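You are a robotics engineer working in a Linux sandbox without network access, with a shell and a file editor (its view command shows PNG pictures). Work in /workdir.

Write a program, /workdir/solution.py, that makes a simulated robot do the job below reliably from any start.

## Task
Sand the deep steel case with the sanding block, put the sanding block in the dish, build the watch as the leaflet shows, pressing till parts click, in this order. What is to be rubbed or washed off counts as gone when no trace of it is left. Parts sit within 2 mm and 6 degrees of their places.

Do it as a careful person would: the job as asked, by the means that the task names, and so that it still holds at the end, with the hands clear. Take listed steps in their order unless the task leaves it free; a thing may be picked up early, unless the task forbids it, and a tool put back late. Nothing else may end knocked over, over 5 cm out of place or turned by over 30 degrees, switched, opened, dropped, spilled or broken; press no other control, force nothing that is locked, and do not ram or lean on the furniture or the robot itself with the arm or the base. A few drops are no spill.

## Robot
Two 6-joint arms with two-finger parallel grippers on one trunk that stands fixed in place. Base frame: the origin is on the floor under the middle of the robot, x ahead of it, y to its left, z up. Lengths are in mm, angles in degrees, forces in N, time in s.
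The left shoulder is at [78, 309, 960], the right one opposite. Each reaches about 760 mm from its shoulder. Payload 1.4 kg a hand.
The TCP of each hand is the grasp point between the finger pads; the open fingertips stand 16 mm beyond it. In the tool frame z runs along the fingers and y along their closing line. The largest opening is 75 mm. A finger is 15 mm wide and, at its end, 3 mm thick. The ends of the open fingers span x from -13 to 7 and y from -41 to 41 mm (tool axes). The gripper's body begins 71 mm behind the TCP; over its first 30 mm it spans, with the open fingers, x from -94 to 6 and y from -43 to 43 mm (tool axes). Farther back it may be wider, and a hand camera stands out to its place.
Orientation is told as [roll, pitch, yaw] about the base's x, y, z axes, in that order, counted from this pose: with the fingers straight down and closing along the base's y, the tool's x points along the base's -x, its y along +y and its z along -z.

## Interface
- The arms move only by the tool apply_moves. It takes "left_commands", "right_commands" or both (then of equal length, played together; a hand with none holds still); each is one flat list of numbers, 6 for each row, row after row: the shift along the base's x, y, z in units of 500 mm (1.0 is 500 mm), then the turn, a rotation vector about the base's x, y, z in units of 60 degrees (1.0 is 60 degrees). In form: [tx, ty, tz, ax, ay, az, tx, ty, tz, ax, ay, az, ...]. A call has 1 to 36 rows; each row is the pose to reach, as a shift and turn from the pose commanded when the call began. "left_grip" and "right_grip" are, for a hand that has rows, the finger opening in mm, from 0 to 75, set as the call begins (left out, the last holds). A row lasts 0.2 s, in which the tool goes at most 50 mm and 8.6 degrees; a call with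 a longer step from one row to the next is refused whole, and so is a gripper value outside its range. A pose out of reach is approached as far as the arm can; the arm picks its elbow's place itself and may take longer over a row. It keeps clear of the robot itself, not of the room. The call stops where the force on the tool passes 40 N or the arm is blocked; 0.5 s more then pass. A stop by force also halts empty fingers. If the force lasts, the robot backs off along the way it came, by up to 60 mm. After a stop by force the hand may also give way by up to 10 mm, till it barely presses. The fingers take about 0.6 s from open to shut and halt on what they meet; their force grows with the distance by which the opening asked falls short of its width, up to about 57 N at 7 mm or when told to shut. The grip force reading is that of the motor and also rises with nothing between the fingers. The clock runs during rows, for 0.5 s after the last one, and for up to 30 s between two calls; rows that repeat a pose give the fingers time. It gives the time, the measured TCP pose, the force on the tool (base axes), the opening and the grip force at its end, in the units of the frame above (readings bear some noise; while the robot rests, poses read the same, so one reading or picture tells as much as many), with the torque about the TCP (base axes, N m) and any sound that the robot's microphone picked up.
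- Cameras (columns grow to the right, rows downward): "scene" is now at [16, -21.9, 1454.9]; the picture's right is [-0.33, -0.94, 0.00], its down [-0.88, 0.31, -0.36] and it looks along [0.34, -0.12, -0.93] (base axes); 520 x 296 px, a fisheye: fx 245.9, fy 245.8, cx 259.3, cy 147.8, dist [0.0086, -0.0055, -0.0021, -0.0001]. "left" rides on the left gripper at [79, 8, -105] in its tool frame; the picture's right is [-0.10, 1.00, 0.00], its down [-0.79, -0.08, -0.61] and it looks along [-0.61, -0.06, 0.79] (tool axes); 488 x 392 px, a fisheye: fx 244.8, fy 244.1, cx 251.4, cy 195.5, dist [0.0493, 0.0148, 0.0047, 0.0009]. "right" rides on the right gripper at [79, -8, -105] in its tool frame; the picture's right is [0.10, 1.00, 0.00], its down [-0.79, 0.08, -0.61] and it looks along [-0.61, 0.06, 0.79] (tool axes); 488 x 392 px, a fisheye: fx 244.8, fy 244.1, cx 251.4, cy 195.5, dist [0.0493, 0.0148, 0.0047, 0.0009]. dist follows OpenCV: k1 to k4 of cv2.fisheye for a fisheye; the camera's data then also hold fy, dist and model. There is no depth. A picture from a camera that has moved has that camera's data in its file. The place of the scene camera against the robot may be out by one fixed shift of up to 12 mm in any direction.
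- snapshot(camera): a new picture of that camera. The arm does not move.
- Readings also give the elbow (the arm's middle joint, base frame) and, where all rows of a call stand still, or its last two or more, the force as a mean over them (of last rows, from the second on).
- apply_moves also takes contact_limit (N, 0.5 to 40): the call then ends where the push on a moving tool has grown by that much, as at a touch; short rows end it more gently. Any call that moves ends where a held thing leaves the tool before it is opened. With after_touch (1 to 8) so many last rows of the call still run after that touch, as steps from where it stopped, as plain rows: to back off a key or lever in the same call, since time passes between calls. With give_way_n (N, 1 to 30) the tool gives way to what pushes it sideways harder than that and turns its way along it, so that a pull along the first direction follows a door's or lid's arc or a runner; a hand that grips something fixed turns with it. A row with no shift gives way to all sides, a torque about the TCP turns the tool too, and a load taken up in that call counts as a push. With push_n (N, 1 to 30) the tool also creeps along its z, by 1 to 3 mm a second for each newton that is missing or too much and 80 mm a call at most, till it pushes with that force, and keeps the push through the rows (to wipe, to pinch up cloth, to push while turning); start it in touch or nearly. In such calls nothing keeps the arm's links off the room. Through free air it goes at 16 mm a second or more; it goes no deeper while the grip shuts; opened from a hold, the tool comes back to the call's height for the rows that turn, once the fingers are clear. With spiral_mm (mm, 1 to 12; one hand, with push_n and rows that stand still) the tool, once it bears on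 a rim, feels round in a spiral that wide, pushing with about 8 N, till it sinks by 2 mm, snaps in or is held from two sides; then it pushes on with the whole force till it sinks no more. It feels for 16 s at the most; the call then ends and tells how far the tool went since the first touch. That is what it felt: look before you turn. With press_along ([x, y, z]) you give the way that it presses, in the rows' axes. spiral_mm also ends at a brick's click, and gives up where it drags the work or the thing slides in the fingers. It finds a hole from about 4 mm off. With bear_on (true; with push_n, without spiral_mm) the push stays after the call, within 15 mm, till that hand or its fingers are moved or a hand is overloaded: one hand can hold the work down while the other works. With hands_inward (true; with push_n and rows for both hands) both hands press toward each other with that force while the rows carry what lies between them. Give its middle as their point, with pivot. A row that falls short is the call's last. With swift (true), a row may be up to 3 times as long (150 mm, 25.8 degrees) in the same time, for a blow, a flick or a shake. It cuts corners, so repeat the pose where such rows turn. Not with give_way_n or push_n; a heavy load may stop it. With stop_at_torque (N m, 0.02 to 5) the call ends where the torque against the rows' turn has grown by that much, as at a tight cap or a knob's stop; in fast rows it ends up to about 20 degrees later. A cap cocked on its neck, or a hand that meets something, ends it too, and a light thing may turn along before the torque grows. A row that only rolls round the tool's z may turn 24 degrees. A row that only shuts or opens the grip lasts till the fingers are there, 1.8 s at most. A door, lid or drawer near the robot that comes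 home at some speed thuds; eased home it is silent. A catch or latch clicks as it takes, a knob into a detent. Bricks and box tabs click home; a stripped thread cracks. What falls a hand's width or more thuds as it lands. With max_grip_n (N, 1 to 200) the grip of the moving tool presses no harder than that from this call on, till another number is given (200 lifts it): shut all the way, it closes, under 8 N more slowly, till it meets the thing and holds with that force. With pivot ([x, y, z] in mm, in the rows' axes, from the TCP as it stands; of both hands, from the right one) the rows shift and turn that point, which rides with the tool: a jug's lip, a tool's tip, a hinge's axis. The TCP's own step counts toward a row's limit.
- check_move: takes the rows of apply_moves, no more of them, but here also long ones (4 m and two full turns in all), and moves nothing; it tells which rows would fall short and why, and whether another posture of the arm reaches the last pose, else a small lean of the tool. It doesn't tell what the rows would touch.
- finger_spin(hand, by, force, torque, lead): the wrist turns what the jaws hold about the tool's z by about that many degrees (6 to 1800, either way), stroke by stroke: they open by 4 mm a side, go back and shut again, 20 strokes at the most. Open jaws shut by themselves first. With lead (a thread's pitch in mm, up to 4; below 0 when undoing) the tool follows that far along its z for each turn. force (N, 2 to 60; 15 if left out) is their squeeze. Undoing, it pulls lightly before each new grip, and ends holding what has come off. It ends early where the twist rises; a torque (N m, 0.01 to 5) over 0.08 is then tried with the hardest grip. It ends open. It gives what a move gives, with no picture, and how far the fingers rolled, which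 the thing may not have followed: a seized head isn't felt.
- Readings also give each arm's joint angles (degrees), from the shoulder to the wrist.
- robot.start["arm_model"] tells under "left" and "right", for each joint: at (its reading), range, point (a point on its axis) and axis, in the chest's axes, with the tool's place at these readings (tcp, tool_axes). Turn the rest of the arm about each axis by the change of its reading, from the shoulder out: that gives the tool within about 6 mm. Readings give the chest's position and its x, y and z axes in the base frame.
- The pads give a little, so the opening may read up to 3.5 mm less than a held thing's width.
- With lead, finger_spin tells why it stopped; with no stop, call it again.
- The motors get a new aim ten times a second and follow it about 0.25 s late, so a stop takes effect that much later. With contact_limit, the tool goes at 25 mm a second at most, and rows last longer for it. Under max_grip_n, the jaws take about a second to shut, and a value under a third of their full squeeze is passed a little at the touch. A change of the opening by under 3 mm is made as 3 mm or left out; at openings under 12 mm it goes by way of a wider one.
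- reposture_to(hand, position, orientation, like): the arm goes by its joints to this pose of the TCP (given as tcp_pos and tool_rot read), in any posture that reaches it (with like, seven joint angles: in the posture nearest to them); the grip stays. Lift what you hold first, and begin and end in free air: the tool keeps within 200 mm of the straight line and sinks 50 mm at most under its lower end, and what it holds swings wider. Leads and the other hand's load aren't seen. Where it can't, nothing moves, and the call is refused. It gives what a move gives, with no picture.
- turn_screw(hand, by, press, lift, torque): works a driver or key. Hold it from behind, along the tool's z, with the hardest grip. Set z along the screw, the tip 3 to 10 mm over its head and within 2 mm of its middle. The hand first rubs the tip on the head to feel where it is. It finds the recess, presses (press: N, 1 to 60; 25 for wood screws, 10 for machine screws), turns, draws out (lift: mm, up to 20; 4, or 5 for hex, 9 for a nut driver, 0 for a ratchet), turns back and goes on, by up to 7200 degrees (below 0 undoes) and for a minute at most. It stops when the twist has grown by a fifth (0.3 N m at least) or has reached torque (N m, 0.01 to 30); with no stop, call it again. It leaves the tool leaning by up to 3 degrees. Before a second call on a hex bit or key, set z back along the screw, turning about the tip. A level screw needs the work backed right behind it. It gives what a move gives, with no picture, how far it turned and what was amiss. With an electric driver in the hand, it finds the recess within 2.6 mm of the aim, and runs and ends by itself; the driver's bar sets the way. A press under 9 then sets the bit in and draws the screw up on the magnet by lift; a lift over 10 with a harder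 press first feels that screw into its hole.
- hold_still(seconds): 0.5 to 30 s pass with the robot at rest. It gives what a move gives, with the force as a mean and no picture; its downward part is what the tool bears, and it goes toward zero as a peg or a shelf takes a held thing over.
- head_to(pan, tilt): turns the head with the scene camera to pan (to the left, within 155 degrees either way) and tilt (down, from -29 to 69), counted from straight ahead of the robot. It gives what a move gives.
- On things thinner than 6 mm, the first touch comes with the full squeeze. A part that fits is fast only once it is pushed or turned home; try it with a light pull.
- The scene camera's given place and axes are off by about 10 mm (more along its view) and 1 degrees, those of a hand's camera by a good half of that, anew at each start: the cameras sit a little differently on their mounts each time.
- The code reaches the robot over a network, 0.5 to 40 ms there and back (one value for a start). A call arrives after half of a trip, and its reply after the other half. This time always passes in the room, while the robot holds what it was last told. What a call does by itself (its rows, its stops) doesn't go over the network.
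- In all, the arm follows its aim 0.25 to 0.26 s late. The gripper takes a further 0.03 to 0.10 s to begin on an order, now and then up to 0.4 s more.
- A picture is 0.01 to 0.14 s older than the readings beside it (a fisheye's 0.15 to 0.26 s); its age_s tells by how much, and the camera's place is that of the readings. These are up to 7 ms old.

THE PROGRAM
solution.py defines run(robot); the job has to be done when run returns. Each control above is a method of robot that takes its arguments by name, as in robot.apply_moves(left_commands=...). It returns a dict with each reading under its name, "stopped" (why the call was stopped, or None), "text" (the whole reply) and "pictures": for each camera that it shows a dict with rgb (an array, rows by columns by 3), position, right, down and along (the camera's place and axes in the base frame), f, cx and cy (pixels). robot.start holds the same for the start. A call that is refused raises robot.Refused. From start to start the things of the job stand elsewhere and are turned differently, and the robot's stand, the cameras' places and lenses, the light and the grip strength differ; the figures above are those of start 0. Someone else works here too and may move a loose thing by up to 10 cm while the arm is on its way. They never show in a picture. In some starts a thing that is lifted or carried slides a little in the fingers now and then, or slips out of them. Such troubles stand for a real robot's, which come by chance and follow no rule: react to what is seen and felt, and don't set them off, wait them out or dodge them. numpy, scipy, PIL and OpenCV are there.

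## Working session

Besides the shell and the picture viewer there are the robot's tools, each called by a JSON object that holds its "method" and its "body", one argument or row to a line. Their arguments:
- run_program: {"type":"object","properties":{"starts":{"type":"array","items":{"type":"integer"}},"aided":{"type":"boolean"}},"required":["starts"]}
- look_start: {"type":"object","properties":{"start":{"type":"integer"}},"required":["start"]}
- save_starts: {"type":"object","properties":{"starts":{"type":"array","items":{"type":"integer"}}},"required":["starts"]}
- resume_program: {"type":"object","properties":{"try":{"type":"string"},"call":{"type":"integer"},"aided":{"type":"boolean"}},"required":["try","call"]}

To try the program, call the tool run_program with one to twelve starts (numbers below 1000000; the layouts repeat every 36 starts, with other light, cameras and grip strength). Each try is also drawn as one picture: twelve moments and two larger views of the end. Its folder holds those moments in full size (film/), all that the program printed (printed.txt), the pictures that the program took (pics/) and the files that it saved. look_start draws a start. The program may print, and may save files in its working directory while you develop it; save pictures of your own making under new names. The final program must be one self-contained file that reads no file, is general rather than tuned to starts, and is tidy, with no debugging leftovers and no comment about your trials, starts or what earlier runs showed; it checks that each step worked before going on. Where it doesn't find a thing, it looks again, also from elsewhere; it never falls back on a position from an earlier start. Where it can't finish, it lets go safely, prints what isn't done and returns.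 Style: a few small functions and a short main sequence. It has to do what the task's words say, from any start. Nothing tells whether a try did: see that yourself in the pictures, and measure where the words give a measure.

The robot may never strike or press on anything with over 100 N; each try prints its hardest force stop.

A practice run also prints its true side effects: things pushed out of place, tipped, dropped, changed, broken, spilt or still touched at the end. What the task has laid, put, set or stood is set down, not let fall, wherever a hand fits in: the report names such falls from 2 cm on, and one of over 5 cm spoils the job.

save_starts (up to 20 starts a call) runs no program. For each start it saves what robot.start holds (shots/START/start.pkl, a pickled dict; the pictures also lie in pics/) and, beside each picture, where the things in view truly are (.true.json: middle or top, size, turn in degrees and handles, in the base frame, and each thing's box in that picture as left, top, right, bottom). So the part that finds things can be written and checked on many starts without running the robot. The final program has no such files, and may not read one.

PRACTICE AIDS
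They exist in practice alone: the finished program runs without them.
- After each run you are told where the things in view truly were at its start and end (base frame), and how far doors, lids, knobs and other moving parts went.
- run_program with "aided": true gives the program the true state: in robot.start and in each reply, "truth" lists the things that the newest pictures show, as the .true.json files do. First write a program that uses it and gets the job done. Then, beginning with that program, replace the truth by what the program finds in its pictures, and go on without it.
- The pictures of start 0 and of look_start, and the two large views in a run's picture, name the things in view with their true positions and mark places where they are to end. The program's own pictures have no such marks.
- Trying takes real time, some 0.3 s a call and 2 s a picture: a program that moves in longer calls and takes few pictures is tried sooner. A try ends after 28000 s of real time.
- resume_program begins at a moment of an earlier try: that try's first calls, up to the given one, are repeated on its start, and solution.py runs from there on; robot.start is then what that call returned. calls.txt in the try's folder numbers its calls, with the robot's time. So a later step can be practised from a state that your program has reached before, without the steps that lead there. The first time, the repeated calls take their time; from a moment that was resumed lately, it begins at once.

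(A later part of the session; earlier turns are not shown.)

View /workdir/v/a.png

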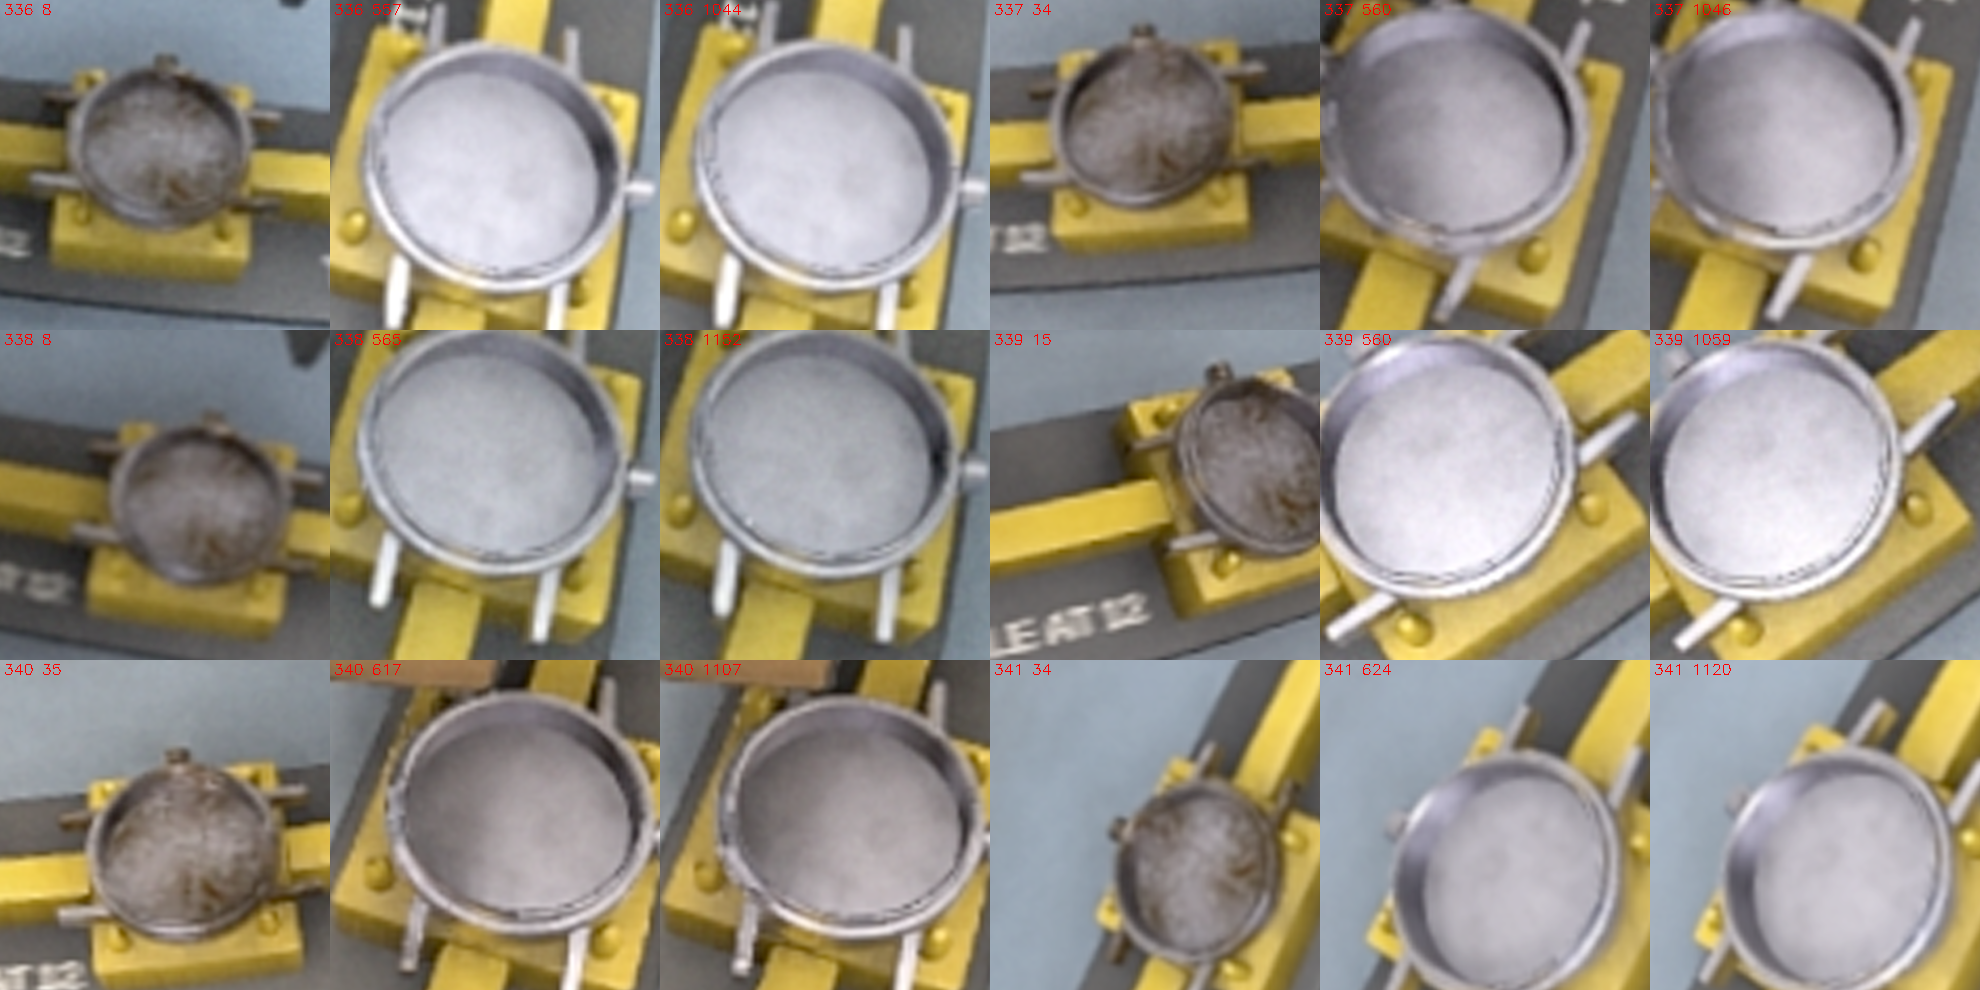

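```bash
cd /workdir && python3 dev/ru11.py 70 342 343 344 345 346 347
```

```text
342 rubs 16 looks [581, 1116] 1116
343 rubs 16 looks [565, 1052] 1052
344 rubs 16 looks [559, 1045] 1045
345 rubs 16 looks [607, 1147] 1147
346 rubs 16 looks [564, 1151] 1151
347 rubs 16 looks [654, 1202] 1202
```

View /workdir/v/a.png

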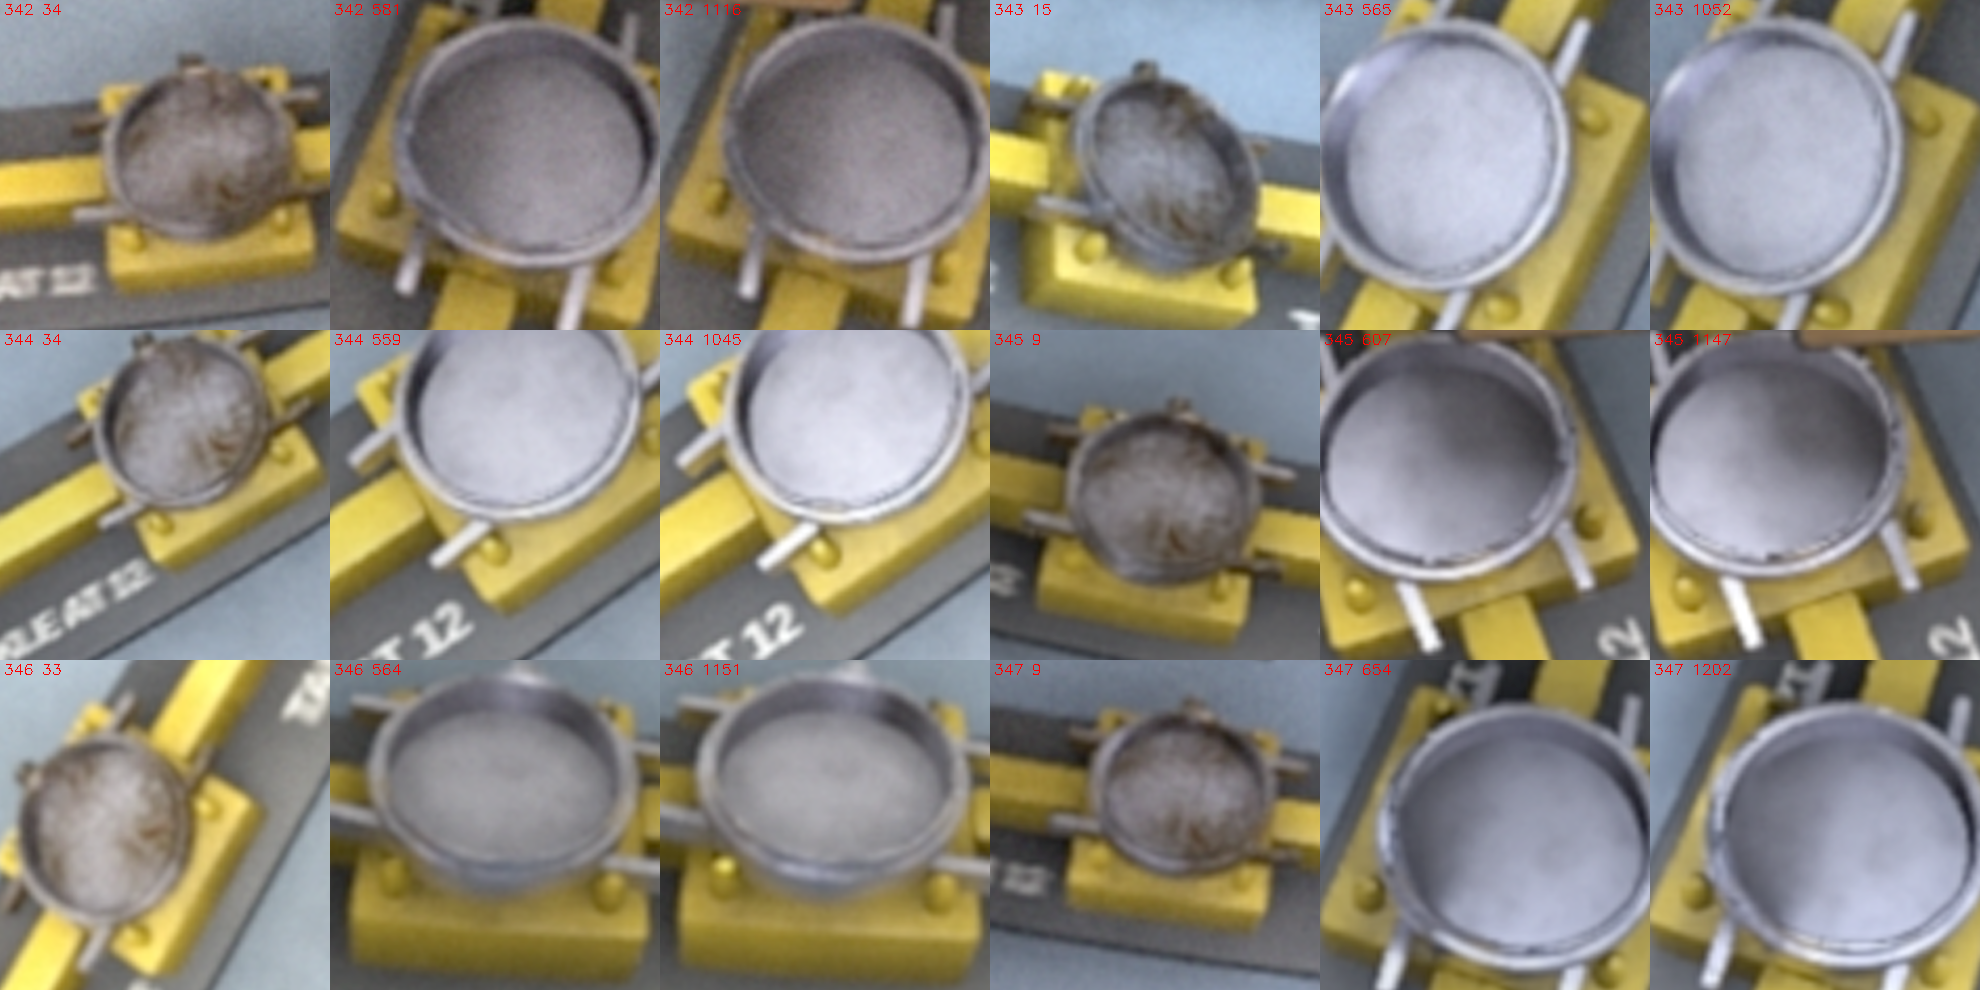

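```bash
cd /workdir
cmp solution.py /tmp/clean_070.py && echo same
```

```text
same
```

{"method": "run_program", "body": {
  "starts": [348,349,350,351,352,353,354,355,356,357,358,359]
}}

```text
start 348: the program ran to its end; ended at 3285 s after 2166 calls; force stops 0; side effects: none; picture: runs/071_start348/film.png
truly, at the start (base frame, mm): sanding block middle [349.0, 115.0, 751.0], turned -127.0 degrees; deep steel case middle [472.0, 100.0, 768.0], turned -90.0 degrees; dish top [480.0, -125.0, 744.0], turned -90.0 degrees; movement ring middle [416.0, 302.0, 759.0], turned -120.0 degrees; dial movement middle [381.0, 241.0, 760.0], turned 170.0 degrees; domed watch glass middle [367.0, 330.0, 759.0], turned -120.0 degrees; fluted bezel middle [332.0, 269.0, 760.0], turned -120.0 degrees; buckle strap middle [321.0, -181.0, 742.0], turned 14.0 degrees; tail strap middle [347.0, -25.0, 759.0], turned -92.0 degrees; strap rest middle [325.0, -25.0, 748.0], turned -92.0 degrees; watch parts board middle [374.0, 285.0, 749.0], turned -120.0 degrees; dish middle [480.0, -125.0, 747.0], turned -90.0 degrees; red tin middle [390.0, -345.0, 752.0], turned -80.0 degrees; watch leaflet middle [655.0, 77.0, 873.0], turned -94.0 degrees; strap carton middle [510.0, -350.0, 749.0], turned -6.0 degrees
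truly, at the end (base frame, mm): sanding block middle [480.0, -124.0, 755.0], turned -90.0 degrees; deep steel case middle [472.0, 101.0, 768.0], turned -89.0 degrees; dish top [477.0, -126.0, 744.0], turned -90.0 degrees; dial movement middle [470.0, 101.0, 768.0], turned -89.0 degrees; domed watch glass middle [470.0, 101.0, 774.0], turned 120.0 degrees; fluted bezel middle [470.0, 101.0, 775.0], turned 91.0 degrees; buckle strap middle [468.0, 167.0, 764.0], turned -89.0 degrees; tail strap middle [472.0, 20.0, 764.0], turned -88.0 degrees; parcel box left front ear middle [368.0, -442.0, 741.0], turned to -0.0 degrees (shut 90.0, open 0.0); red tin middle [390.0, -345.0, 752.0], turned -80.0 degrees; parcel box inner wall middle [321.0, -570.0, 741.0], turned to 0.0 degrees (shut 90.0, open 0.0); parcel box wall top middle [346.0, -570.0, 741.0], turned to -0.0 degrees (shut 90.0, open 0.0); parcel box front wall middle [371.0, -570.0, 741.0], turned to -0.0 degrees (shut 90.0, open 0.0); watch parts board middle [374.0, 285.0, 749.0], turned -120.0 degrees; parcel box left side middle [461.0, -442.0, 741.0], turned to 0.0 degrees (shut 90.0, open 0.0); parcel box middle [461.0, -570.0, 741.0], turned -90.0 degrees
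truly, parts that move: parcel box left front ear turns from 90 (shut) to 0 (open) degrees: -0 at the start, -0 to -0 on the way, -0 at the end; parcel box left side turns from 90 (shut) to 0 (open) degrees: 0 at the start, 0 to 0 on the way, 0 at the end; parcel box inner wall turns from 90 (shut) to 0 (open) degrees: 0 at the start, 0 to 0 on the way, 0 at the end; parcel box wall top turns from 90 (shut) to 0 (open) degrees: -0 at the start, -0 to -0 on the way, -0 at the end; parcel box front wall turns from 90 (shut) to 0 (open) degrees: -0 at the start, -0 to -0 on the way, -0 at the end; parcel box left back ear turns from 90 (shut) to 0 (open) degrees: 0 at the start, 0 to 0 on the way, 0 at the end; parcel box left lid wing turns from 90 (shut) to 0 (open) degrees: 0 at the start, 0 to 0 on the way, 0 at the end
the tail strap did not click
the tail strap did not click
the tail strap did not click
the right arm does not get to its place
the right arm does not get to its place

start 349: the program ran to its end; ended at 2332 s after 1705 calls; force stops 0; side effects: none; picture: runs/071_start349/film.png
truly, at the start (base frame, mm): sanding block middle [441.0, -62.0, 751.0], turned -70.0 degrees; deep steel case middle [522.0, 0.0, 768.0], turned -90.0 degrees; dish top [530.0, -225.0, 744.0], turned -90.0 degrees; movement ring middle [439.0, 250.0, 759.0], turned -107.0 degrees; dial movement middle [419.0, 183.0, 760.0], turned -177.0 degrees; domed watch glass middle [386.0, 267.0, 759.0], turned -107.0 degrees; fluted bezel middle [365.0, 200.0, 760.0], turned -107.0 degrees; buckle strap middle [342.0, -31.0, 742.0], turned 118.0 degrees; tail strap middle [410.0, -175.0, 759.0], turned -99.0 degrees; strap rest middle [388.0, -173.0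, 748.0], turned -99.0 degrees; watch parts board middle [402.0, 225.0, 749.0], turned -107.0 degrees; dish middle [530.0, -225.0, 747.0], turned -90.0 degrees; red tin middle [440.0, -445.0, 752.0], turned -80.0 degrees; watch leaflet middle [736.0, -96.0, 873.0], turned -101.0 degrees
truly, at the end (base frame, mm): sanding block middle [530.0, -229.0, 755.0], turned -121.0 degrees; deep steel case middle [523.0, 0.0, 768.0], turned -89.0 degrees; dish top [530.0, -225.0, 744.0], turned -90.0 degrees; dial movement middle [521.0, 0.0, 768.0], turned -91.0 degrees; domed watch glass middle [520.0, 0.0, 774.0], turned 133.0 degrees; fluted bezel middle [520.0, 0.0, 775.0], turned -109.0 degrees; buckle strap middle [520.0, 66.0, 764.0], turned -90.0 degrees; tail strap middle [521.0, -81.0, 764.0], turned -90.0 degrees; red tin middle [440.0, -445.0, 752.0], turned -80.0 degrees; parcel box left front ear middle [418.0, -542.0, 741.0], turned to -0.0 degrees (shut 90.0, open 0.0); watch parts board middle [402.0, 225.0, 749.0], turned -107.0 degrees; strap rest middle [388.0, -173.0, 748.0], turned -98.0 degrees; parcel box left side middle [511.0, -542.0, 741.0], turned to 0.0 degrees (shut 90.0, open 0.0); parcel box inner wall middle [371.0, -670.0, 741.0], turned to 0.0 degrees (shut 90.0, open 0.0); strap carton middle [560.0, -450.0, 749.0], turned -6.0 degrees; parcel box wall top middle [396.0, -670.0, 741.0], turned to -0.0 degrees (shut 90.0, open 0.0)
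truly, parts that move: parcel box left front ear turns from 90 (shut) to 0 (open) degrees: -0 at the start, -0 to -0 on the way, -0 at the end; parcel box left side turns from 90 (shut) to 0 (open) degrees: 0 at the start, 0 to 0 on the way, 0 at the end; parcel box inner wall turns from 90 (shut) to 0 (open) degrees: 0 at the start, 0 to 0 on the way, 0 at the end; parcel box wall top turns from 90 (shut) to 0 (open) degrees: -0 at the start, -0 to -0 on the way, -0 at the end; parcel box front wall turns from 90 (shut) to 0 (open) degrees: -0 at the start, -0 to -0 on the way, -0 at the end; parcel box left back ear turns from 90 (shut) to 0 (open) degrees: 0 at the start, 0 to 0 on the way, 0 at the end

start 350: the program ran to its end; ended at 2232 s after 1685 calls; force stops 0; side effects: none; picture: runs/071_start350/film.png
truly, at the start (base frame, mm): sanding block middle [398.0, -48.0, 751.0], turned 109.0 degrees; deep steel case middle [472.0, 50.0, 768.0], turned -90.0 degrees; dish top [480.0, -175.0, 744.0], turned -90.0 degrees; movement ring middle [415.0, 274.0, 759.0], turned -93.0 degrees; dial movement middle [411.0, 204.0, 760.0], turned -163.0 degrees; domed watch glass middle [359.0, 276.0, 759.0], turned -93.0 degrees; fluted bezel middle [355.0, 206.0, 760.0], turned -93.0 degrees; buckle strap middle [308.0, -23.0, 742.0], turned -2.0 degrees; tail strap middle [369.0, -161.0, 759.0], turned -75.0 degrees; strap rest middle [348.0, -168.0, 748.0], turned -75.0 degrees; dish middle [480.0, -175.0, 747.0], turned -90.0 degrees; watch parts board middle [385.0, 240.0, 749.0], turned -93.0 degrees; red tin middle [390.0, -395.0, 752.0], turned -80.0 degrees; watch leaflet middle [688.0, -28.0, 873.0], turned -99.0 degrees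; strap carton middle [510.0, -400.0, 749.0], turned -6.0 degrees; parcel box left front ear middle [368.0, -492.0, 741.0], turned to -0.0 degrees (shut 90.0, open 0.0)
truly, at the end (base frame, mm): sanding block middle [481.0, -176.0, 755.0], turned 29.0 degrees; deep steel case middle [472.0, 50.0, 768.0], turned -90.0 degrees; dish top [480.0, -175.0, 744.0], turned -90.0 degrees; dial movement middle [470.0, 50.0, 768.0], turned -89.0 degrees; domed watch glass middle [470.0, 50.0, 774.0], turned 147.0 degrees; fluted bezel middle [470.0, 50.0, 775.0], turned -92.0 degrees; buckle strap middle [471.0, 116.0, 764.0], turned -91.0 degrees; tail strap middle [471.0, -31.0, 764.0], turned -89.0 degrees; red tin middle [390.0, -395.0, 752.0], turned -80.0 degrees; parcel box left front ear middle [368.0, -492.0, 741.0], turned to -0.0 degrees (shut 90.0, open 0.0); parcel box left side middle [461.0, -492.0, 741.0], turned to 0.0 degrees (shut 90.0, open 0.0); parcel box inner wall middle [321.0, -620.0, 741.0], turned to 0.0 degrees (shut 90.0, open 0.0); watch parts board middle [385.0, 240.0, 749.0], turned -93.0 degrees; parcel box wall top middle [346.0, -620.0, 741.0], turned to -0.0 degrees (shut 90.0, open 0.0); parcel box front wall middle [371.0, -620.0, 741.0], turned to -0.0 degrees (shut 90.0, open 0.0); strap carton middle [510.0, -400.0, 749.0], turned -6.0 degrees
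truly, parts that move: parcel box left front ear turns from 90 (shut) to 0 (open) degrees: -0 at the start, -0 to -0 on the way, -0 at the end; parcel box left side turns from 90 (shut) to 0 (open) degrees: 0 at the start, 0 to 0 on the way, 0 at the end; parcel box inner wall turns from 90 (shut) to 0 (open) degrees: 0 at the start, 0 to 0 on the way, 0 at the end; parcel box wall top turns from 90 (shut) to 0 (open) degrees: -0 at the start, -0 to -0 on the way, -0 at the end; parcel box front wall turns from 90 (shut) to 0 (open) degrees: -0 at the start, -0 to -0 on the way, -0 at the end; parcel box left back ear turns from 90 (shut) to 0 (open) degrees: 0 at the start, 0 to 0 on the way, 0 at the end; parcel box left lid wing turns from 90 (shut) to 0 (open) degrees: 0 at the start, 0 to 0 on the way, 0 at the end

start 351: the program ran to its end; ended at 2441 s after 1783 calls; force stops 0; side effects: none; picture: runs/071_start351/film.png
truly, at the start (base frame, mm): sanding block middle [452.0, 82.0, 751.0], turned 67.0 degrees; deep steel case middle [572.0, 50.0, 768.0], turned -90.0 degrees; dish top [580.0, -175.0, 744.0], turned -90.0 degrees; movement ring middle [485.0, 283.0, 759.0], turned -98.0 degrees; dial movement middle [475.0, 214.0, 760.0], turned -168.0 degrees; domed watch glass middle [429.0, 291.0, 759.0], turned -98.0 degrees; fluted bezel middle [420.0, 221.0, 760.0], turned -98.0 degrees; buckle strap middle [450.0, -55.0, 742.0], turned -179.0 degrees; tail strap middle [457.0, -155.0, 759.0], turned -95.0 degrees; strap rest middle [435.0, -154.0, 748.0], turned -95.0 degrees; watch parts board middle [452.0, 252.0, 749.0], turned -98.0 degrees; dish middle [580.0, -175.0, 747.0], turned -90.0 degrees
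truly, at the end (base frame, mm): sanding block middle [579.0, -174.0, 755.0], turned -30.0 degrees; deep steel case middle [573.0, 50.0, 768.0], turned -90.0 degrees; dish top [580.0, -175.0, 744.0], turned -90.0 degrees; dial movement middle [571.0, 50.0, 768.0], turned -90.0 degrees; domed watch glass middle [571.0, 50.0, 774.0], turned -157.0 degrees; fluted bezel middle [571.0, 50.0, 775.0], turned -120.0 degrees; buckle strap middle [572.0, 116.0, 764.0], turned -91.0 degrees; tail strap middle [571.0, -31.0, 764.0], turned -91.0 degrees; parcel box left front ear middle [468.0, -492.0, 741.0], turned to -0.0 degrees (shut 90.0, open 0.0); red tin middle [490.0, -395.0, 752.0], turned -80.0 degrees; watch parts board middle [452.0, 252.0, 749.0], turned -98.0 degrees; parcel box inner wall middle [421.0, -620.0, 741.0], turned to 0.0 degrees (shut 90.0, open 0.0); parcel box wall top middle [446.0, -620.0, 741.0], turned to -0.0 degrees (shut 90.0, open 0.0); parcel box front wall middle [471.0, -620.0, 741.0], turned to -0.0 degrees (shut 90.0, open 0.0); parcel box left side middle [561.0, -492.0, 741.0], turned to 0.0 degrees (shut 90.0, open 0.0); strap rest middle [435.0, -156.0, 748.0], turned -96.0 degrees
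truly, parts that move: parcel box left front ear turns from 90 (shut) to 0 (open) degrees: -0 at the start, -0 to -0 on the way, -0 at the end; parcel box inner wall turns from 90 (shut) to 0 (open) degrees: 0 at the start, 0 to 0 on the way, 0 at the end; parcel box wall top turns from 90 (shut) to 0 (open) degrees: -0 at the start, -0 to -0 on the way, -0 at the end; parcel box left side turns from 90 (shut) to 0 (open) degrees: 0 at the start, 0 to 0 on the way, 0 at the end; parcel box front wall turns from 90 (shut) to 0 (open) degrees: -0 at the start, -0 to -0 on the way, -0 at the end; parcel box left back ear turns from 90 (shut) to 0 (open) degrees: 0 at the start, 0 to 0 on the way, 0 at the end; parcel box left lid wing turns from 90 (shut) to 0 (open) degrees: 0 at the start, 0 to 0 on the way, 0 at the end; parcel box back wall turns from 90 (shut) to 0 (open) degrees: -0 at the start, -0 to -0 on the way, -0 at the end
the bezel slipped out

start 352: the program ran to its end; ended at 2478 s after 1786 calls; force stops 0; side effects: none; picture: runs/071_start352/film.png
truly, at the start (base frame, mm): sanding block middle [380.0, -42.0, 751.0], turned -71.0 degrees; deep steel case middle [522.0, -50.0, 768.0], turned -90.0 degrees; dish top [530.0, -275.0, 744.0], turned -90.0 degrees; movement ring middle [460.0, 176.0, 759.0], turned -71.0 degrees; dial movement middle [483.0, 110.0, 760.0], turned -141.0 degrees; domed watch glass middle [407.0, 157.0, 759.0], turned -71.0 degrees; fluted bezel middle [430.0, 91.0, 760.0], turned -71.0 degrees; buckle strap middle [401.0, -140.0, 742.0], turned -82.0 degrees; tail strap middle [408.0, -245.0, 759.0], turned -76.0 degrees; strap rest middle [387.0, -252.0, 748.0], turned -76.0 degrees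; dish middle [530.0, -275.0, 747.0], turned -90.0 degrees; watch parts board middle [445.0, 133.0, 749.0], turned -71.0 degrees
truly, at the end (base frame, mm): sanding block middle [530.0, -273.0, 755.0], turned 122.0 degrees; deep steel case middle [523.0, -50.0, 768.0], turned -89.0 degrees; dish top [530.0, -275.0, 744.0], turned -90.0 degrees; dial movement middle [520.0, -50.0, 768.0], turned -88.0 degrees; domed watch glass middle [521.0, -50.0, 774.0], turned -70.0 degrees; fluted bezel middle [521.0, -50.0, 775.0], turned -69.0 degrees; buckle strap middle [518.0, 17.0, 764.0], turned -88.0 degrees; tail strap middle [523.0, -131.0, 764.0], turned -88.0 degrees; red tin middle [440.0, -495.0, 752.0], turned -80.0 degrees; strap rest middle [387.0, -252.0, 748.0], turned -76.0 degrees; parcel box left front ear middle [418.0, -592.0, 741.0], turned to -0.0 degrees (shut 90.0, open 0.0); dish middle [530.0, -275.0, 747.0], turned -90.0 degrees; strap carton middle [560.0, -500.0, 749.0], turned -6.0 degrees; parcel box left side middle [511.0, -592.0, 741.0], turned to 0.0 degrees (shut 90.0, open 0.0); parcel box inner wall middle [371.0, -720.0, 741.0], turned to 0.0 degrees (shut 90.0, open 0.0); parcel box wall top middle [396.0, -720.0, 741.0], turned to -0.0 degrees (shut 90.0, open 0.0)
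truly, parts that move: parcel box left front ear turns from 90 (shut) to 0 (open) degrees: -0 at the start, -0 to -0 on the way, -0 at the end; parcel box left side turns from 90 (shut) to 0 (open) degrees: 0 at the start, 0 to 0 on the way, 0 at the end; parcel box inner wall turns from 90 (shut) to 0 (open) degrees: 0 at the start, 0 to 0 on the way, 0 at the end; parcel box left back ear turns from 90 (shut) to 0 (open) degrees: 0 at the start, 0 to 0 on the way, 0 at the end; parcel box wall top turns from 90 (shut) to 0 (open) degrees: -0 at the start, -0 to -0 on the way, -0 at the end

start 353: the program ran to its end; ended at 2725 s after 1939 calls; force stops 0; side effects: none; picture: runs/071_start353/film.png
truly, at the start (base frame, mm): sanding block middle [366.0, 54.0, 751.0], turned -28.0 degrees; deep steel case middle [472.0, 50.0, 768.0], turned -90.0 degrees; dish top [480.0, -175.0, 744.0], turned -90.0 degrees; movement ring middle [462.0, 301.0, 759.0], turned -82.0 degrees; dial movement middle [472.0, 231.0, 760.0], turned -152.0 degrees; domed watch glass middle [407.0, 293.0, 759.0], turned -82.0 degrees; fluted bezel middle [417.0, 223.0, 760.0], turned -82.0 degrees; buckle strap middle [461.0, -130.0, 756.0], turned -173.0 degrees; tail strap middle [343.0, -136.0, 759.0], turned -90.0 degrees; strap rest middle [321.0, -137.0, 748.0], turned -90.0 degrees; watch parts board middle [440.0, 262.0, 749.0], turned -82.0 degrees; dish middle [480.0, -175.0, 747.0], turned -90.0 degrees; red tin middle [390.0, -395.0, 752.0], turned -80.0 degrees
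truly, at the end (base frame, mm): sanding block middle [473.0, -182.0, 755.0], turned 91.0 degrees; deep steel case middle [472.0, 49.0, 768.0], turned -90.0 degrees; dish top [480.0, -175.0, 744.0], turned -90.0 degrees; dial movement middle [470.0, 49.0, 768.0], turned -89.0 degrees; domed watch glass middle [470.0, 49.0, 774.0], turned 161.0 degrees; fluted bezel middle [470.0, 49.0, 775.0], turned -86.0 degrees; buckle strap middle [470.0, 116.0, 764.0], turned -90.0 degrees; tail strap middle [471.0, -32.0, 764.0], turned -89.0 degrees; red tin middle [390.0, -395.0, 752.0], turned -80.0 degrees; parcel box left front ear middle [368.0, -492.0, 741.0], turned to -0.0 degrees (shut 90.0, open 0.0); parcel box inner wall middle [321.0, -620.0, 741.0], turned to 0.0 degrees (shut 90.0, open 0.0); parcel box left side middle [461.0, -492.0, 741.0], turned to 0.0 degrees (shut 90.0, open 0.0); parcel box wall top middle [346.0, -620.0, 741.0], turned to -0.0 degrees (shut 90.0, open 0.0); parcel box front wall middle [371.0, -620.0, 741.0], turned to -0.0 degrees (shut 90.0, open 0.0); watch parts board middle [439.0, 262.0, 749.0], turned -82.0 degrees; strap carton middle [510.0, -400.0, 749.0], turned -6.0 degrees
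truly, parts that move: parcel box left front ear turns from 90 (shut) to 0 (open) degrees: -0 at the start, -0 to -0 on the way, -0 at the end; parcel box left side turns from 90 (shut) to 0 (open) degrees: 0 at the start, 0 to 0 on the way, 0 at the end; parcel box inner wall turns from 90 (shut) to 0 (open) degrees: 0 at the start, 0 to 0 on the way, 0 at the end; parcel box wall top turns from 90 (shut) to 0 (open) degrees: -0 at the start, -0 to -0 on the way, -0 at the end; parcel box front wall turns from 90 (shut) to 0 (open) degrees: -0 at the start, -0 to -0 on the way, -0 at the end; parcel box left back ear turns from 90 (shut) to 0 (open) degrees: 0 at the start, 0 to 0 on the way, 0 at the end
the right arm does not get to its place
the right arm does not get to its place

start 354: the program ran to its end; ended at 2325 s after 1718 calls; force stops 0; side effects: none; picture: runs/071_start354/film.png
truly, at the start (base frame, mm): sanding block middle [550.0, 212.0, 751.0], turned -146.0 degrees; deep steel case middle [522.0, -50.0, 768.0], turned -90.0 degrees; dish top [530.0, -275.0, 744.0], turned -90.0 degrees; movement ring middle [435.0, 160.0, 759.0], turned -95.0 degrees; dial movement middle [429.0, 90.0, 760.0], turned -165.0 degrees; domed watch glass middle [379.0, 164.0, 759.0], turned -95.0 degrees; fluted bezel middle [373.0, 95.0, 760.0], turned -95.0 degrees; buckle strap middle [436.0, -19.0, 742.0], turned -89.0 degrees; tail strap middle [426.0, -171.0, 759.0], turned -64.0 degrees; watch parts board middle [404.0, 127.0, 749.0], turned -95.0 degrees; strap rest middle [406.0, -182.0, 748.0], turned -64.0 degrees; dish middle [530.0, -275.0, 747.0], turned -90.0 degrees; watch leaflet middle [721.0, -70.0, 873.0],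 turned -97.0 degrees
truly, at the end (base frame, mm): sanding block middle [530.0, -276.0, 755.0], turned 60.0 degrees; deep steel case middle [522.0, -50.0, 768.0], turned -92.0 degrees; dish top [530.0, -275.0, 744.0], turned -90.0 degrees; dial movement middle [521.0, -50.0, 768.0], turned -91.0 degrees; domed watch glass middle [520.0, -50.0, 774.0], turned -96.0 degrees; fluted bezel middle [520.0, -50.0, 775.0], turned -36.0 degrees; buckle strap middle [522.0, 16.0, 764.0], turned -92.0 degrees; tail strap middle [518.0, -131.0, 764.0], turned -92.0 degrees; red tin middle [440.0, -495.0, 752.0], turned -80.0 degrees; parcel box left front ear middle [419.0, -592.0, 741.0], turned to -0.0 degrees (shut 90.0, open 0.0); strap rest middle [406.0, -181.0, 748.0], turned -64.0 degrees; parcel box left side middle [512.0, -592.0, 741.0], turned to 0.0 degrees (shut 90.0, open 0.0); strap carton middle [560.0, -500.0, 749.0], turned -6.0 degrees; dish middle [530.0, -275.0, 747.0], turned -90.0 degrees; watch parts board middle [404.0, 127.0, 749.0], turned -95.0 degrees; parcel box inner wall middle [372.0, -720.0, 741.0], turned to 0.0 degrees (shut 90.0, open 0.0)
truly, parts that move: parcel box left front ear turns from 90 (shut) to 0 (open) degrees: -0 at the start, -0 to -0 on the way, -0 at the end; parcel box left side turns from 90 (shut) to 0 (open) degrees: 0 at the start, 0 to 0 on the way, 0 at the end; parcel box left back ear turns from 90 (shut) to 0 (open) degrees: 0 at the start, 0 to 0 on the way, 0 at the end; parcel box inner wall turns from 90 (shut) to 0 (open) degrees: 0 at the start, 0 to 0 on the way, 0 at the end; parcel box left lid wing turns from 90 (shut) to 0 (open) degrees: 0 at the start, 0 to 0 on the way, 0 at the end

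start 355: the program ran to its end; ended at 2448 s after 1779 calls; force stops 0; side effects: none; picture: runs/071_start355/film.png
truly, at the start (base frame, mm): sanding block middle [295.0, 171.0, 751.0], turned 47.0 degrees; deep steel case middle [422.0, 100.0, 768.0], turned -90.0 degrees; dish top [426.0, -95.0, 744.0], turned -165.0 degrees; movement ring middle [368.0, 322.0, 759.0], turned -91.0 degrees; dial movement middle [367.0, 252.0, 760.0], turned -161.0 degrees; domed watch glass middle [312.0, 323.0, 759.0], turned -91.0 degrees; fluted bezel middle [311.0, 253.0, 760.0], turned -91.0 degrees; buckle strap middle [262.0, 28.0, 755.0], turned 125.0 degrees; tail strap middle [331.0, -18.0, 759.0], turned -88.0 degrees; strap rest middle [309.0, -20.0, 748.0], turned -88.0 degrees; watch parts board middle [340.0, 288.0, 749.0], turned -91.0 degrees; dish middle [426.0, -95.0, 747.0], turned -165.0 degrees; red tin middle [340.0, -345.0, 752.0], turned -80.0 degrees; watch leaflet middle [649.0, 85.0, 873.0], turned -75.0 degrees; strap carton middle [460.0, -350.0, 749.0], turned -6.0 degrees
truly, at the end (base frame, mm): sanding block middle [425.0, -97.0, 755.0], turned -17.0 degrees; deep steel case middle [422.0, 99.0, 768.0], turned -89.0 degrees; dish top [426.0, -95.0, 744.0], turned -165.0 degrees; dial movement middle [420.0, 100.0, 768.0], turned -88.0 degrees; domed watch glass middle [420.0, 99.0, 774.0], turned 150.0 degrees; fluted bezel middle [420.0, 99.0, 775.0], turned -146.0 degrees; buckle strap middle [420.0, 166.0, 764.0], turned -91.0 degrees; tail strap middle [422.0, 18.0, 764.0], turned -89.0 degrees; parcel box left front ear middle [318.0, -442.0, 741.0], turned to -0.0 degrees (shut 90.0, open 0.0); red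 tin middle [340.0, -345.0, 752.0], turned -80.0 degrees; watch parts board middle [339.0, 288.0, 749.0], turned -91.0 degrees; parcel box inner wall middle [271.0, -570.0, 741.0], turned to 0.0 degrees (shut 90.0, open 0.0); parcel box wall top middle [296.0, -570.0, 741.0], turned to -0.0 degrees (shut 90.0, open 0.0); parcel box left side middle [411.0, -442.0, 741.0], turned to 0.0 degrees (shut 90.0, open 0.0); parcel box front wall middle [321.0, -570.0, 741.0], turned to -0.0 degrees (shut 90.0, open 0.0); parcel box middle [411.0, -570.0, 741.0], turned -90.0 degrees
truly, parts that move: parcel box left front ear turns from 90 (shut) to 0 (open) degrees: -0 at the start, -0 to -0 on the way, -0 at the end; parcel box left side turns from 90 (shut) to 0 (open) degrees: 0 at the start, 0 to 0 on the way, 0 at the end; parcel box left back ear turns from 90 (shut) to 0 (open) degrees: 0 at the start, 0 to 0 on the way, 0 at the end; parcel box front wall turns from 90 (shut) to 0 (open) degrees: -0 at the start, -0 to -0 on the way, -0 at the end; parcel box inner wall turns from 90 (shut) to 0 (open) degrees: 0 at the start, 0 to 0 on the way, 0 at the end; parcel box wall top turns from 90 (shut) to 0 (open) degrees: -0 at the start, -0 to -0 on the way, -0 at the end; parcel box left lid wing turns from 90 (shut) to 0 (open) degrees: 0 at the start, 0 to 0 on the way, 0 at the end
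the movement ring slipped out
the bezel slipped out

start 356: the program ran to its end; ended at 2120 s after 1581 calls; force stops 0; side effects: none; picture: runs/071_start356/film.png
truly, at the start (base frame, mm): sanding block middle [280.0, -110.0, 751.0], turned -155.0 degrees; deep steel case middle [422.0, -100.0, 768.0], turned -90.0 degrees; dish top [430.0, -325.0, 744.0], turned -90.0 degrees; movement ring middle [395.0, 139.0, 759.0], turned -70.0 degrees; dial movement middle [419.0, 74.0, 760.0], turned -140.0 degrees; domed watch glass middle [343.0, 120.0, 759.0], turned -70.0 degrees; fluted bezel middle [367.0, 54.0, 760.0], turned -70.0 degrees; buckle strap middle [217.0, -399.0, 742.0], turned 179.0 degrees; tail strap middle [316.0, -329.0, 759.0], turned -101.0 degrees; strap rest middle [294.0, -325.0, 748.0], turned -101.0 degrees; dish middle [430.0, -325.0, 747.0], turned -90.0 degrees; red tin middle [340.0, -545.0, 752.0], turned -80.0 degrees; watch parts board middle [381.0, 97.0, 749.0], turned -70.0 degrees; strap carton middle [460.0, -550.0, 749.0], turned -6.0 degrees; watch leaflet middle [617.0, -68.0, 873.0], turned -96.0 degrees; parcel box left front ear middle [318.0, -642.0, 741.0], turned to -0.0 degrees (shut 90.0, open 0.0)
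truly, at the end (base frame, mm): sanding block middle [431.0, -326.0, 755.0], turned -90.0 degrees; deep steel case middle [422.0, -100.0, 768.0], turned -90.0 degrees; dish top [430.0, -325.0, 744.0], turned -90.0 degrees; movement ring middle [420.0, -100.0, 767.0], turned -72.0 degrees; dial movement middle [419.0, -100.0, 768.0], turned -92.0 degrees; domed watch glass middle [420.0, -100.0, 774.0], turned -71.0 degrees; fluted bezel middle [420.0, -100.0, 775.0], turned -70.0 degrees; buckle strap middle [420.0, -33.0, 764.0], turned -89.0 degrees; tail strap middle [420.0, -181.0, 764.0], turned -90.0 degrees; strap rest middle [294.0, -325.0, 748.0], turned -101.0 degrees; red tin middle [340.0, -545.0, 752.0], turned -80.0 degrees; dish middle [430.0, -325.0, 747.0], turned -90.0 degrees; parcel box left front ear middle [318.0, -642.0, 741.0], turned to -0.0 degrees (shut 90.0, open 0.0); strap carton middle [460.0, -550.0, 749.0], turned -6.0 degrees; parcel box left side middle [411.0, -642.0, 741.0], turned to 0.0 degrees (shut 90.0, open 0.0); parcel box left back ear middle [501.0, -642.0, 741.0], turned to 0.0 degrees (shut 90.0, open 0.0)
truly, parts that move: parcel box left front ear turns from 90 (shut) to 0 (open) degrees: -0 at the start, -0 to -0 on the way, -0 at the end; parcel box left side turns from 90 (shut) to 0 (open) degrees: 0 at the start, 0 to 0 on the way, 0 at the end; parcel box left back ear turns from 90 (shut) to 0 (open) degrees: 0 at the start, 0 to 0 on the way, 0 at the end

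start 357: the program ran to its end; ended at 3538 s after 2306 calls; force stops 0; side effects: none; picture: runs/071_start357/film.png
truly, at the start (base frame, mm): sanding block middle [287.0, -17.0, 751.0], turned 163.0 degrees; deep steel case middle [422.0, 50.0, 768.0], turned -90.0 degrees; dish top [430.0, -175.0, 744.0], turned -90.0 degrees; movement ring middle [357.0, 224.0, 759.0], turned -94.0 degrees; dial movement middle [352.0, 155.0, 760.0], turned -164.0 degrees; domed watch glass middle [302.0, 228.0, 759.0], turned -94.0 degrees; fluted bezel middle [297.0, 159.0, 760.0], turned -94.0 degrees; buckle strap middle [381.0, -145.0, 749.0], turned 90.0 degrees; tail strap middle [312.0, -162.0, 759.0], turned -95.0 degrees; watch parts board middle [327.0, 191.0, 749.0], turned -94.0 degrees; strap rest middle [290.0, -162.0, 748.0], turned -95.0 degrees; dish middle [430.0, -175.0, 747.0], turned -90.0 degrees; watch leaflet middle [620.0, -96.0, 873.0], turned -96.0 degrees; red tin middle [340.0, -395.0, 752.0], turned -80.0 degrees; strap carton middle [460.0, -400.0, 749.0], turned -6.0 degrees
truly, at the end (base frame, mm): sanding block middle [434.0, -176.0, 755.0], turned -153.0 degrees; deep steel case middle [423.0, 50.0, 768.0], turned -89.0 degrees; dish top [434.0, -176.0, 744.0], turned -92.0 degrees; dial movement middle [421.0, 50.0, 768.0], turned -89.0 degrees; domed watch glass middle [421.0, 50.0, 774.0], turned 147.0 degrees; fluted bezel middle [421.0, 50.0, 775.0], turned 147.0 degrees; buckle strap middle [421.0, 116.0, 764.0], turned -91.0 degrees; tail strap middle [422.0, -31.0, 764.0], turned -89.0 degrees; red tin middle [340.0, -395.0, 752.0], turned -80.0 degrees; parcel box left front ear middle [319.0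, -492.0, 741.0], turned to -0.0 degrees (shut 90.0, open 0.0); parcel box left side middle [411.0, -492.0, 741.0], turned to 0.0 degrees (shut 90.0, open 0.0); parcel box inner wall middle [272.0, -620.0, 741.0], turned to 0.0 degrees (shut 90.0, open 0.0); parcel box wall top middle [296.0, -620.0, 741.0], turned to -0.0 degrees (shut 90.0, open 0.0); strap carton middle [460.0, -400.0, 749.0], turned -6.0 degrees; parcel box front wall middle [321.0, -620.0, 741.0], turned to -0.0 degrees (shut 90.0, open 0.0); watch parts board middle [327.0, 191.0, 749.0], turned -94.0 degrees
truly, parts that move: parcel box left front ear turns from 90 (shut) to 0 (open) degrees: -0 at the start, -0 to -0 on the way, -0 at the end; parcel box left side turns from 90 (shut) to 0 (open) degrees: 0 at the start, 0 to 0 on the way, 0 at the end; parcel box inner wall turns from 90 (shut) to 0 (open) degrees: 0 at the start, 0 to 0 on the way, 0 at the end; parcel box wall top turns from 90 (shut) to 0 (open) degrees: -0 at the start, -0 to -0 on the way, -0 at the end; parcel box front wall turns from 90 (shut) to 0 (open) degrees: -0 at the start, -0 to -0 on the way, -0 at the end; parcel box left back ear turns from 90 (shut) to 0 (open) degrees: 0 at the start, 0 to 0 on the way, 0 at the end
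the sanding block does not stay where it was seen
the fingers missed the buckle strap
the fingers missed the buckle strap
the fingers missed the buckle strap
the fingers missed the buckle strap
the fingers missed the buckle strap
the fingers missed the buckle strap
the left arm does not get to its place
the fingers missed the buckle strap

start 358: the program ran to its end; ended at 2262 s after 1648 calls; force stops 0; side effects: none; picture: runs/071_start358/film.png
truly, at the start (base frame, mm): sanding block middle [388.0, -50.0, 751.0], turned -174.0 degrees; deep steel case middle [472.0, -50.0, 768.0], turned -90.0 degrees; dish top [480.0, -275.0, 744.0], turned -90.0 degrees; movement ring middle [407.0, 160.0, 759.0], turned -89.0 degrees; dial movement middle [409.0, 90.0, 760.0], turned -159.0 degrees; domed watch glass middle [351.0, 159.0, 759.0], turned -89.0 degrees; fluted bezel middle [353.0, 89.0, 760.0], turned -89.0 degrees; buckle strap middle [375.0, -336.0, 742.0], turned 27.0 degrees; tail strap middle [358.0, -176.0, 759.0], turned -73.0 degrees; strap rest middle [337.0, -184.0, 748.0], turned -73.0 degrees; dish middle [480.0, -275.0, 747.0], turned -90.0 degrees; watch parts board middle [380.0, 124.0, 749.0], turned -89.0 degrees; watch leaflet middle [653.0, -148.0, 873.0], turned -94.0 degrees; red tin middle [390.0, -495.0, 752.0], turned -80.0 degrees
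truly, at the end (base frame, mm): sanding block middle [481.0, -272.0, 755.0], turned 90.0 degrees; deep steel case middle [473.0, -51.0, 768.0], turned -91.0 degrees; dish top [480.0, -275.0, 744.0], turned -90.0 degrees; movement ring middle [470.0, -51.0, 767.0], turned -90.0 degrees; dial movement middle [470.0, -50.0, 768.0], turned -91.0 degrees; domed watch glass middle [470.0, -51.0, 774.0], turned -90.0 degrees; fluted bezel middle [470.0, -51.0, 775.0], turned 120.0 degrees; buckle strap middle [471.0, 16.0, 764.0], turned -91.0 degrees; tail strap middle [470.0, -132.0, 764.0], turned -90.0 degrees; red tin middle [390.0, -495.0, 752.0], turned -80.0 degrees; parcel box left front ear middle [368.0, -592.0, 741.0], turned to -0.0 degrees (shut 90.0, open 0.0); strap rest middle [338.0, -183.0, 748.0], turned -73.0 degrees; strap carton middle [510.0, -500.0, 749.0], turned -6.0 degrees; dish middle [480.0, -275.0, 747.0], turned -90.0 degrees; parcel box left side middle [461.0, -592.0, 741.0], turned to 0.0 degrees (shut 90.0, open 0.0); parcel box inner wall middle [321.0, -720.0, 741.0], turned to 0.0 degrees (shut 90.0, open 0.0)
truly, parts that move: parcel box left front ear turns from 90 (shut) to 0 (open) degrees: -0 at the start, -0 to -0 on the way, -0 at the end; parcel box left side turns from 90 (shut) to 0 (open) degrees: 0 at the start, 0 to 0 on the way, 0 at the end; parcel box inner wall turns from 90 (shut) to 0 (open) degrees: 0 at the start, 0 to 0 on the way, 0 at the end; parcel box left back ear turns from 90 (shut) to 0 (open) degrees: 0 at the start, 0 to 0 on the way, 0 at the end; parcel box wall top turns from 90 (shut) to 0 (open) degrees: -0 at the start, -0 to -0 on the way, -0 at the end; parcel box front wall turns from 90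 (shut) to 0 (open) degrees: -0 at the start, -0 to -0 on the way, -0 at the end

start 359: the program ran to its end; ended at 2934 s after 2199 calls; force stops 0; side effects: none; picture: runs/071_start359/film.png
truly, at the start (base frame, mm): sanding block middle [436.0, 54.0, 751.0], turned 78.0 degrees; deep steel case middle [522.0, 100.0, 768.0], turned -90.0 degrees; dish top [530.0, -125.0, 744.0], turned -90.0 degrees; movement ring middle [568.0, 330.0, 759.0], turned -105.0 degrees; dial movement middle [550.0, 263.0, 760.0], turned -175.0 degrees; domed watch glass middle [514.0, 345.0, 759.0], turned -105.0 degrees; fluted bezel middle [496.0, 277.0, 760.0], turned -105.0 degrees; buckle strap middle [316.0, -74.0, 742.0], turned -111.0 degrees; tail strap middle [413.0, -167.0, 759.0], turned -88.0 degrees; strap rest middle [391.0, -169.0, 748.0], turned -88.0 degrees; dish middle [530.0, -125.0, 747.0], turned -90.0 degrees; red tin middle [440.0, -345.0, 752.0], turned -80.0 degrees; watch parts board middle [532.0, 304.0, 749.0], turned -105.0 degrees
truly, at the end (base frame, mm): sanding block middle [532.0, -125.0, 755.0], turned 120.0 degrees; deep steel case middle [522.0, 100.0, 768.0], turned -89.0 degrees; dish top [530.0, -125.0, 744.0], turned -90.0 degrees; dial movement middle [520.0, 99.0, 768.0], turned -89.0 degrees; domed watch glass middle [520.0, 100.0, 774.0], turned -104.0 degrees; fluted bezel middle [520.0, 100.0, 775.0], turned -102.0 degrees; buckle strap middle [519.0, 166.0, 764.0], turned -89.0 degrees; tail strap middle [520.0, 19.0, 764.0], turned -90.0 degrees; parcel box left front ear middle [419.0, -442.0, 741.0], turned to -0.0 degrees (shut 90.0, open 0.0); red tin middle [440.0, -345.0, 752.0],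 turned -80.0 degrees; parcel box inner wall middle [371.0, -570.0, 741.0], turned to 0.0 degrees (shut 90.0, open 0.0); parcel box wall top middle [396.0, -570.0, 741.0], turned to -0.0 degrees (shut 90.0, open 0.0); parcel box front wall middle [421.0, -570.0, 741.0], turned to -0.0 degrees (shut 90.0, open 0.0); parcel box left side middle [511.0, -442.0, 741.0], turned to 0.0 degrees (shut 90.0, open 0.0); strap rest middle [392.0, -169.0, 748.0], turned -88.0 degrees; watch parts board middle [532.0, 304.0, 749.0], turned -105.0 degrees
truly, parts that move: parcel box left front ear turns from 90 (shut) to 0 (open) degrees: -0 at the start, -0 to -0 on the way, -0 at the end; parcel box left side turns from 90 (shut) to 0 (open) degrees: 0 at the start, 0 to 0 on the way, 0 at the end; parcel box inner wall turns from 90 (shut) to 0 (open) degrees: 0 at the start, 0 to 0 on the way, 0 at the end; parcel box wall top turns from 90 (shut) to 0 (open) degrees: -0 at the start, -0 to -0 on the way, -0 at the end; parcel box front wall turns from 90 (shut) to 0 (open) degrees: -0 at the start, -0 to -0 on the way, -0 at the end; parcel box left back ear turns from 90 (shut) to 0 (open) degrees: 0 at the start, 0 to 0 on the way, 0 at the end; parcel box left lid wing turns from 90 (shut) to 0 (open) degrees: 0 at the start, 0 to 0 on the way, 0 at the end
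```

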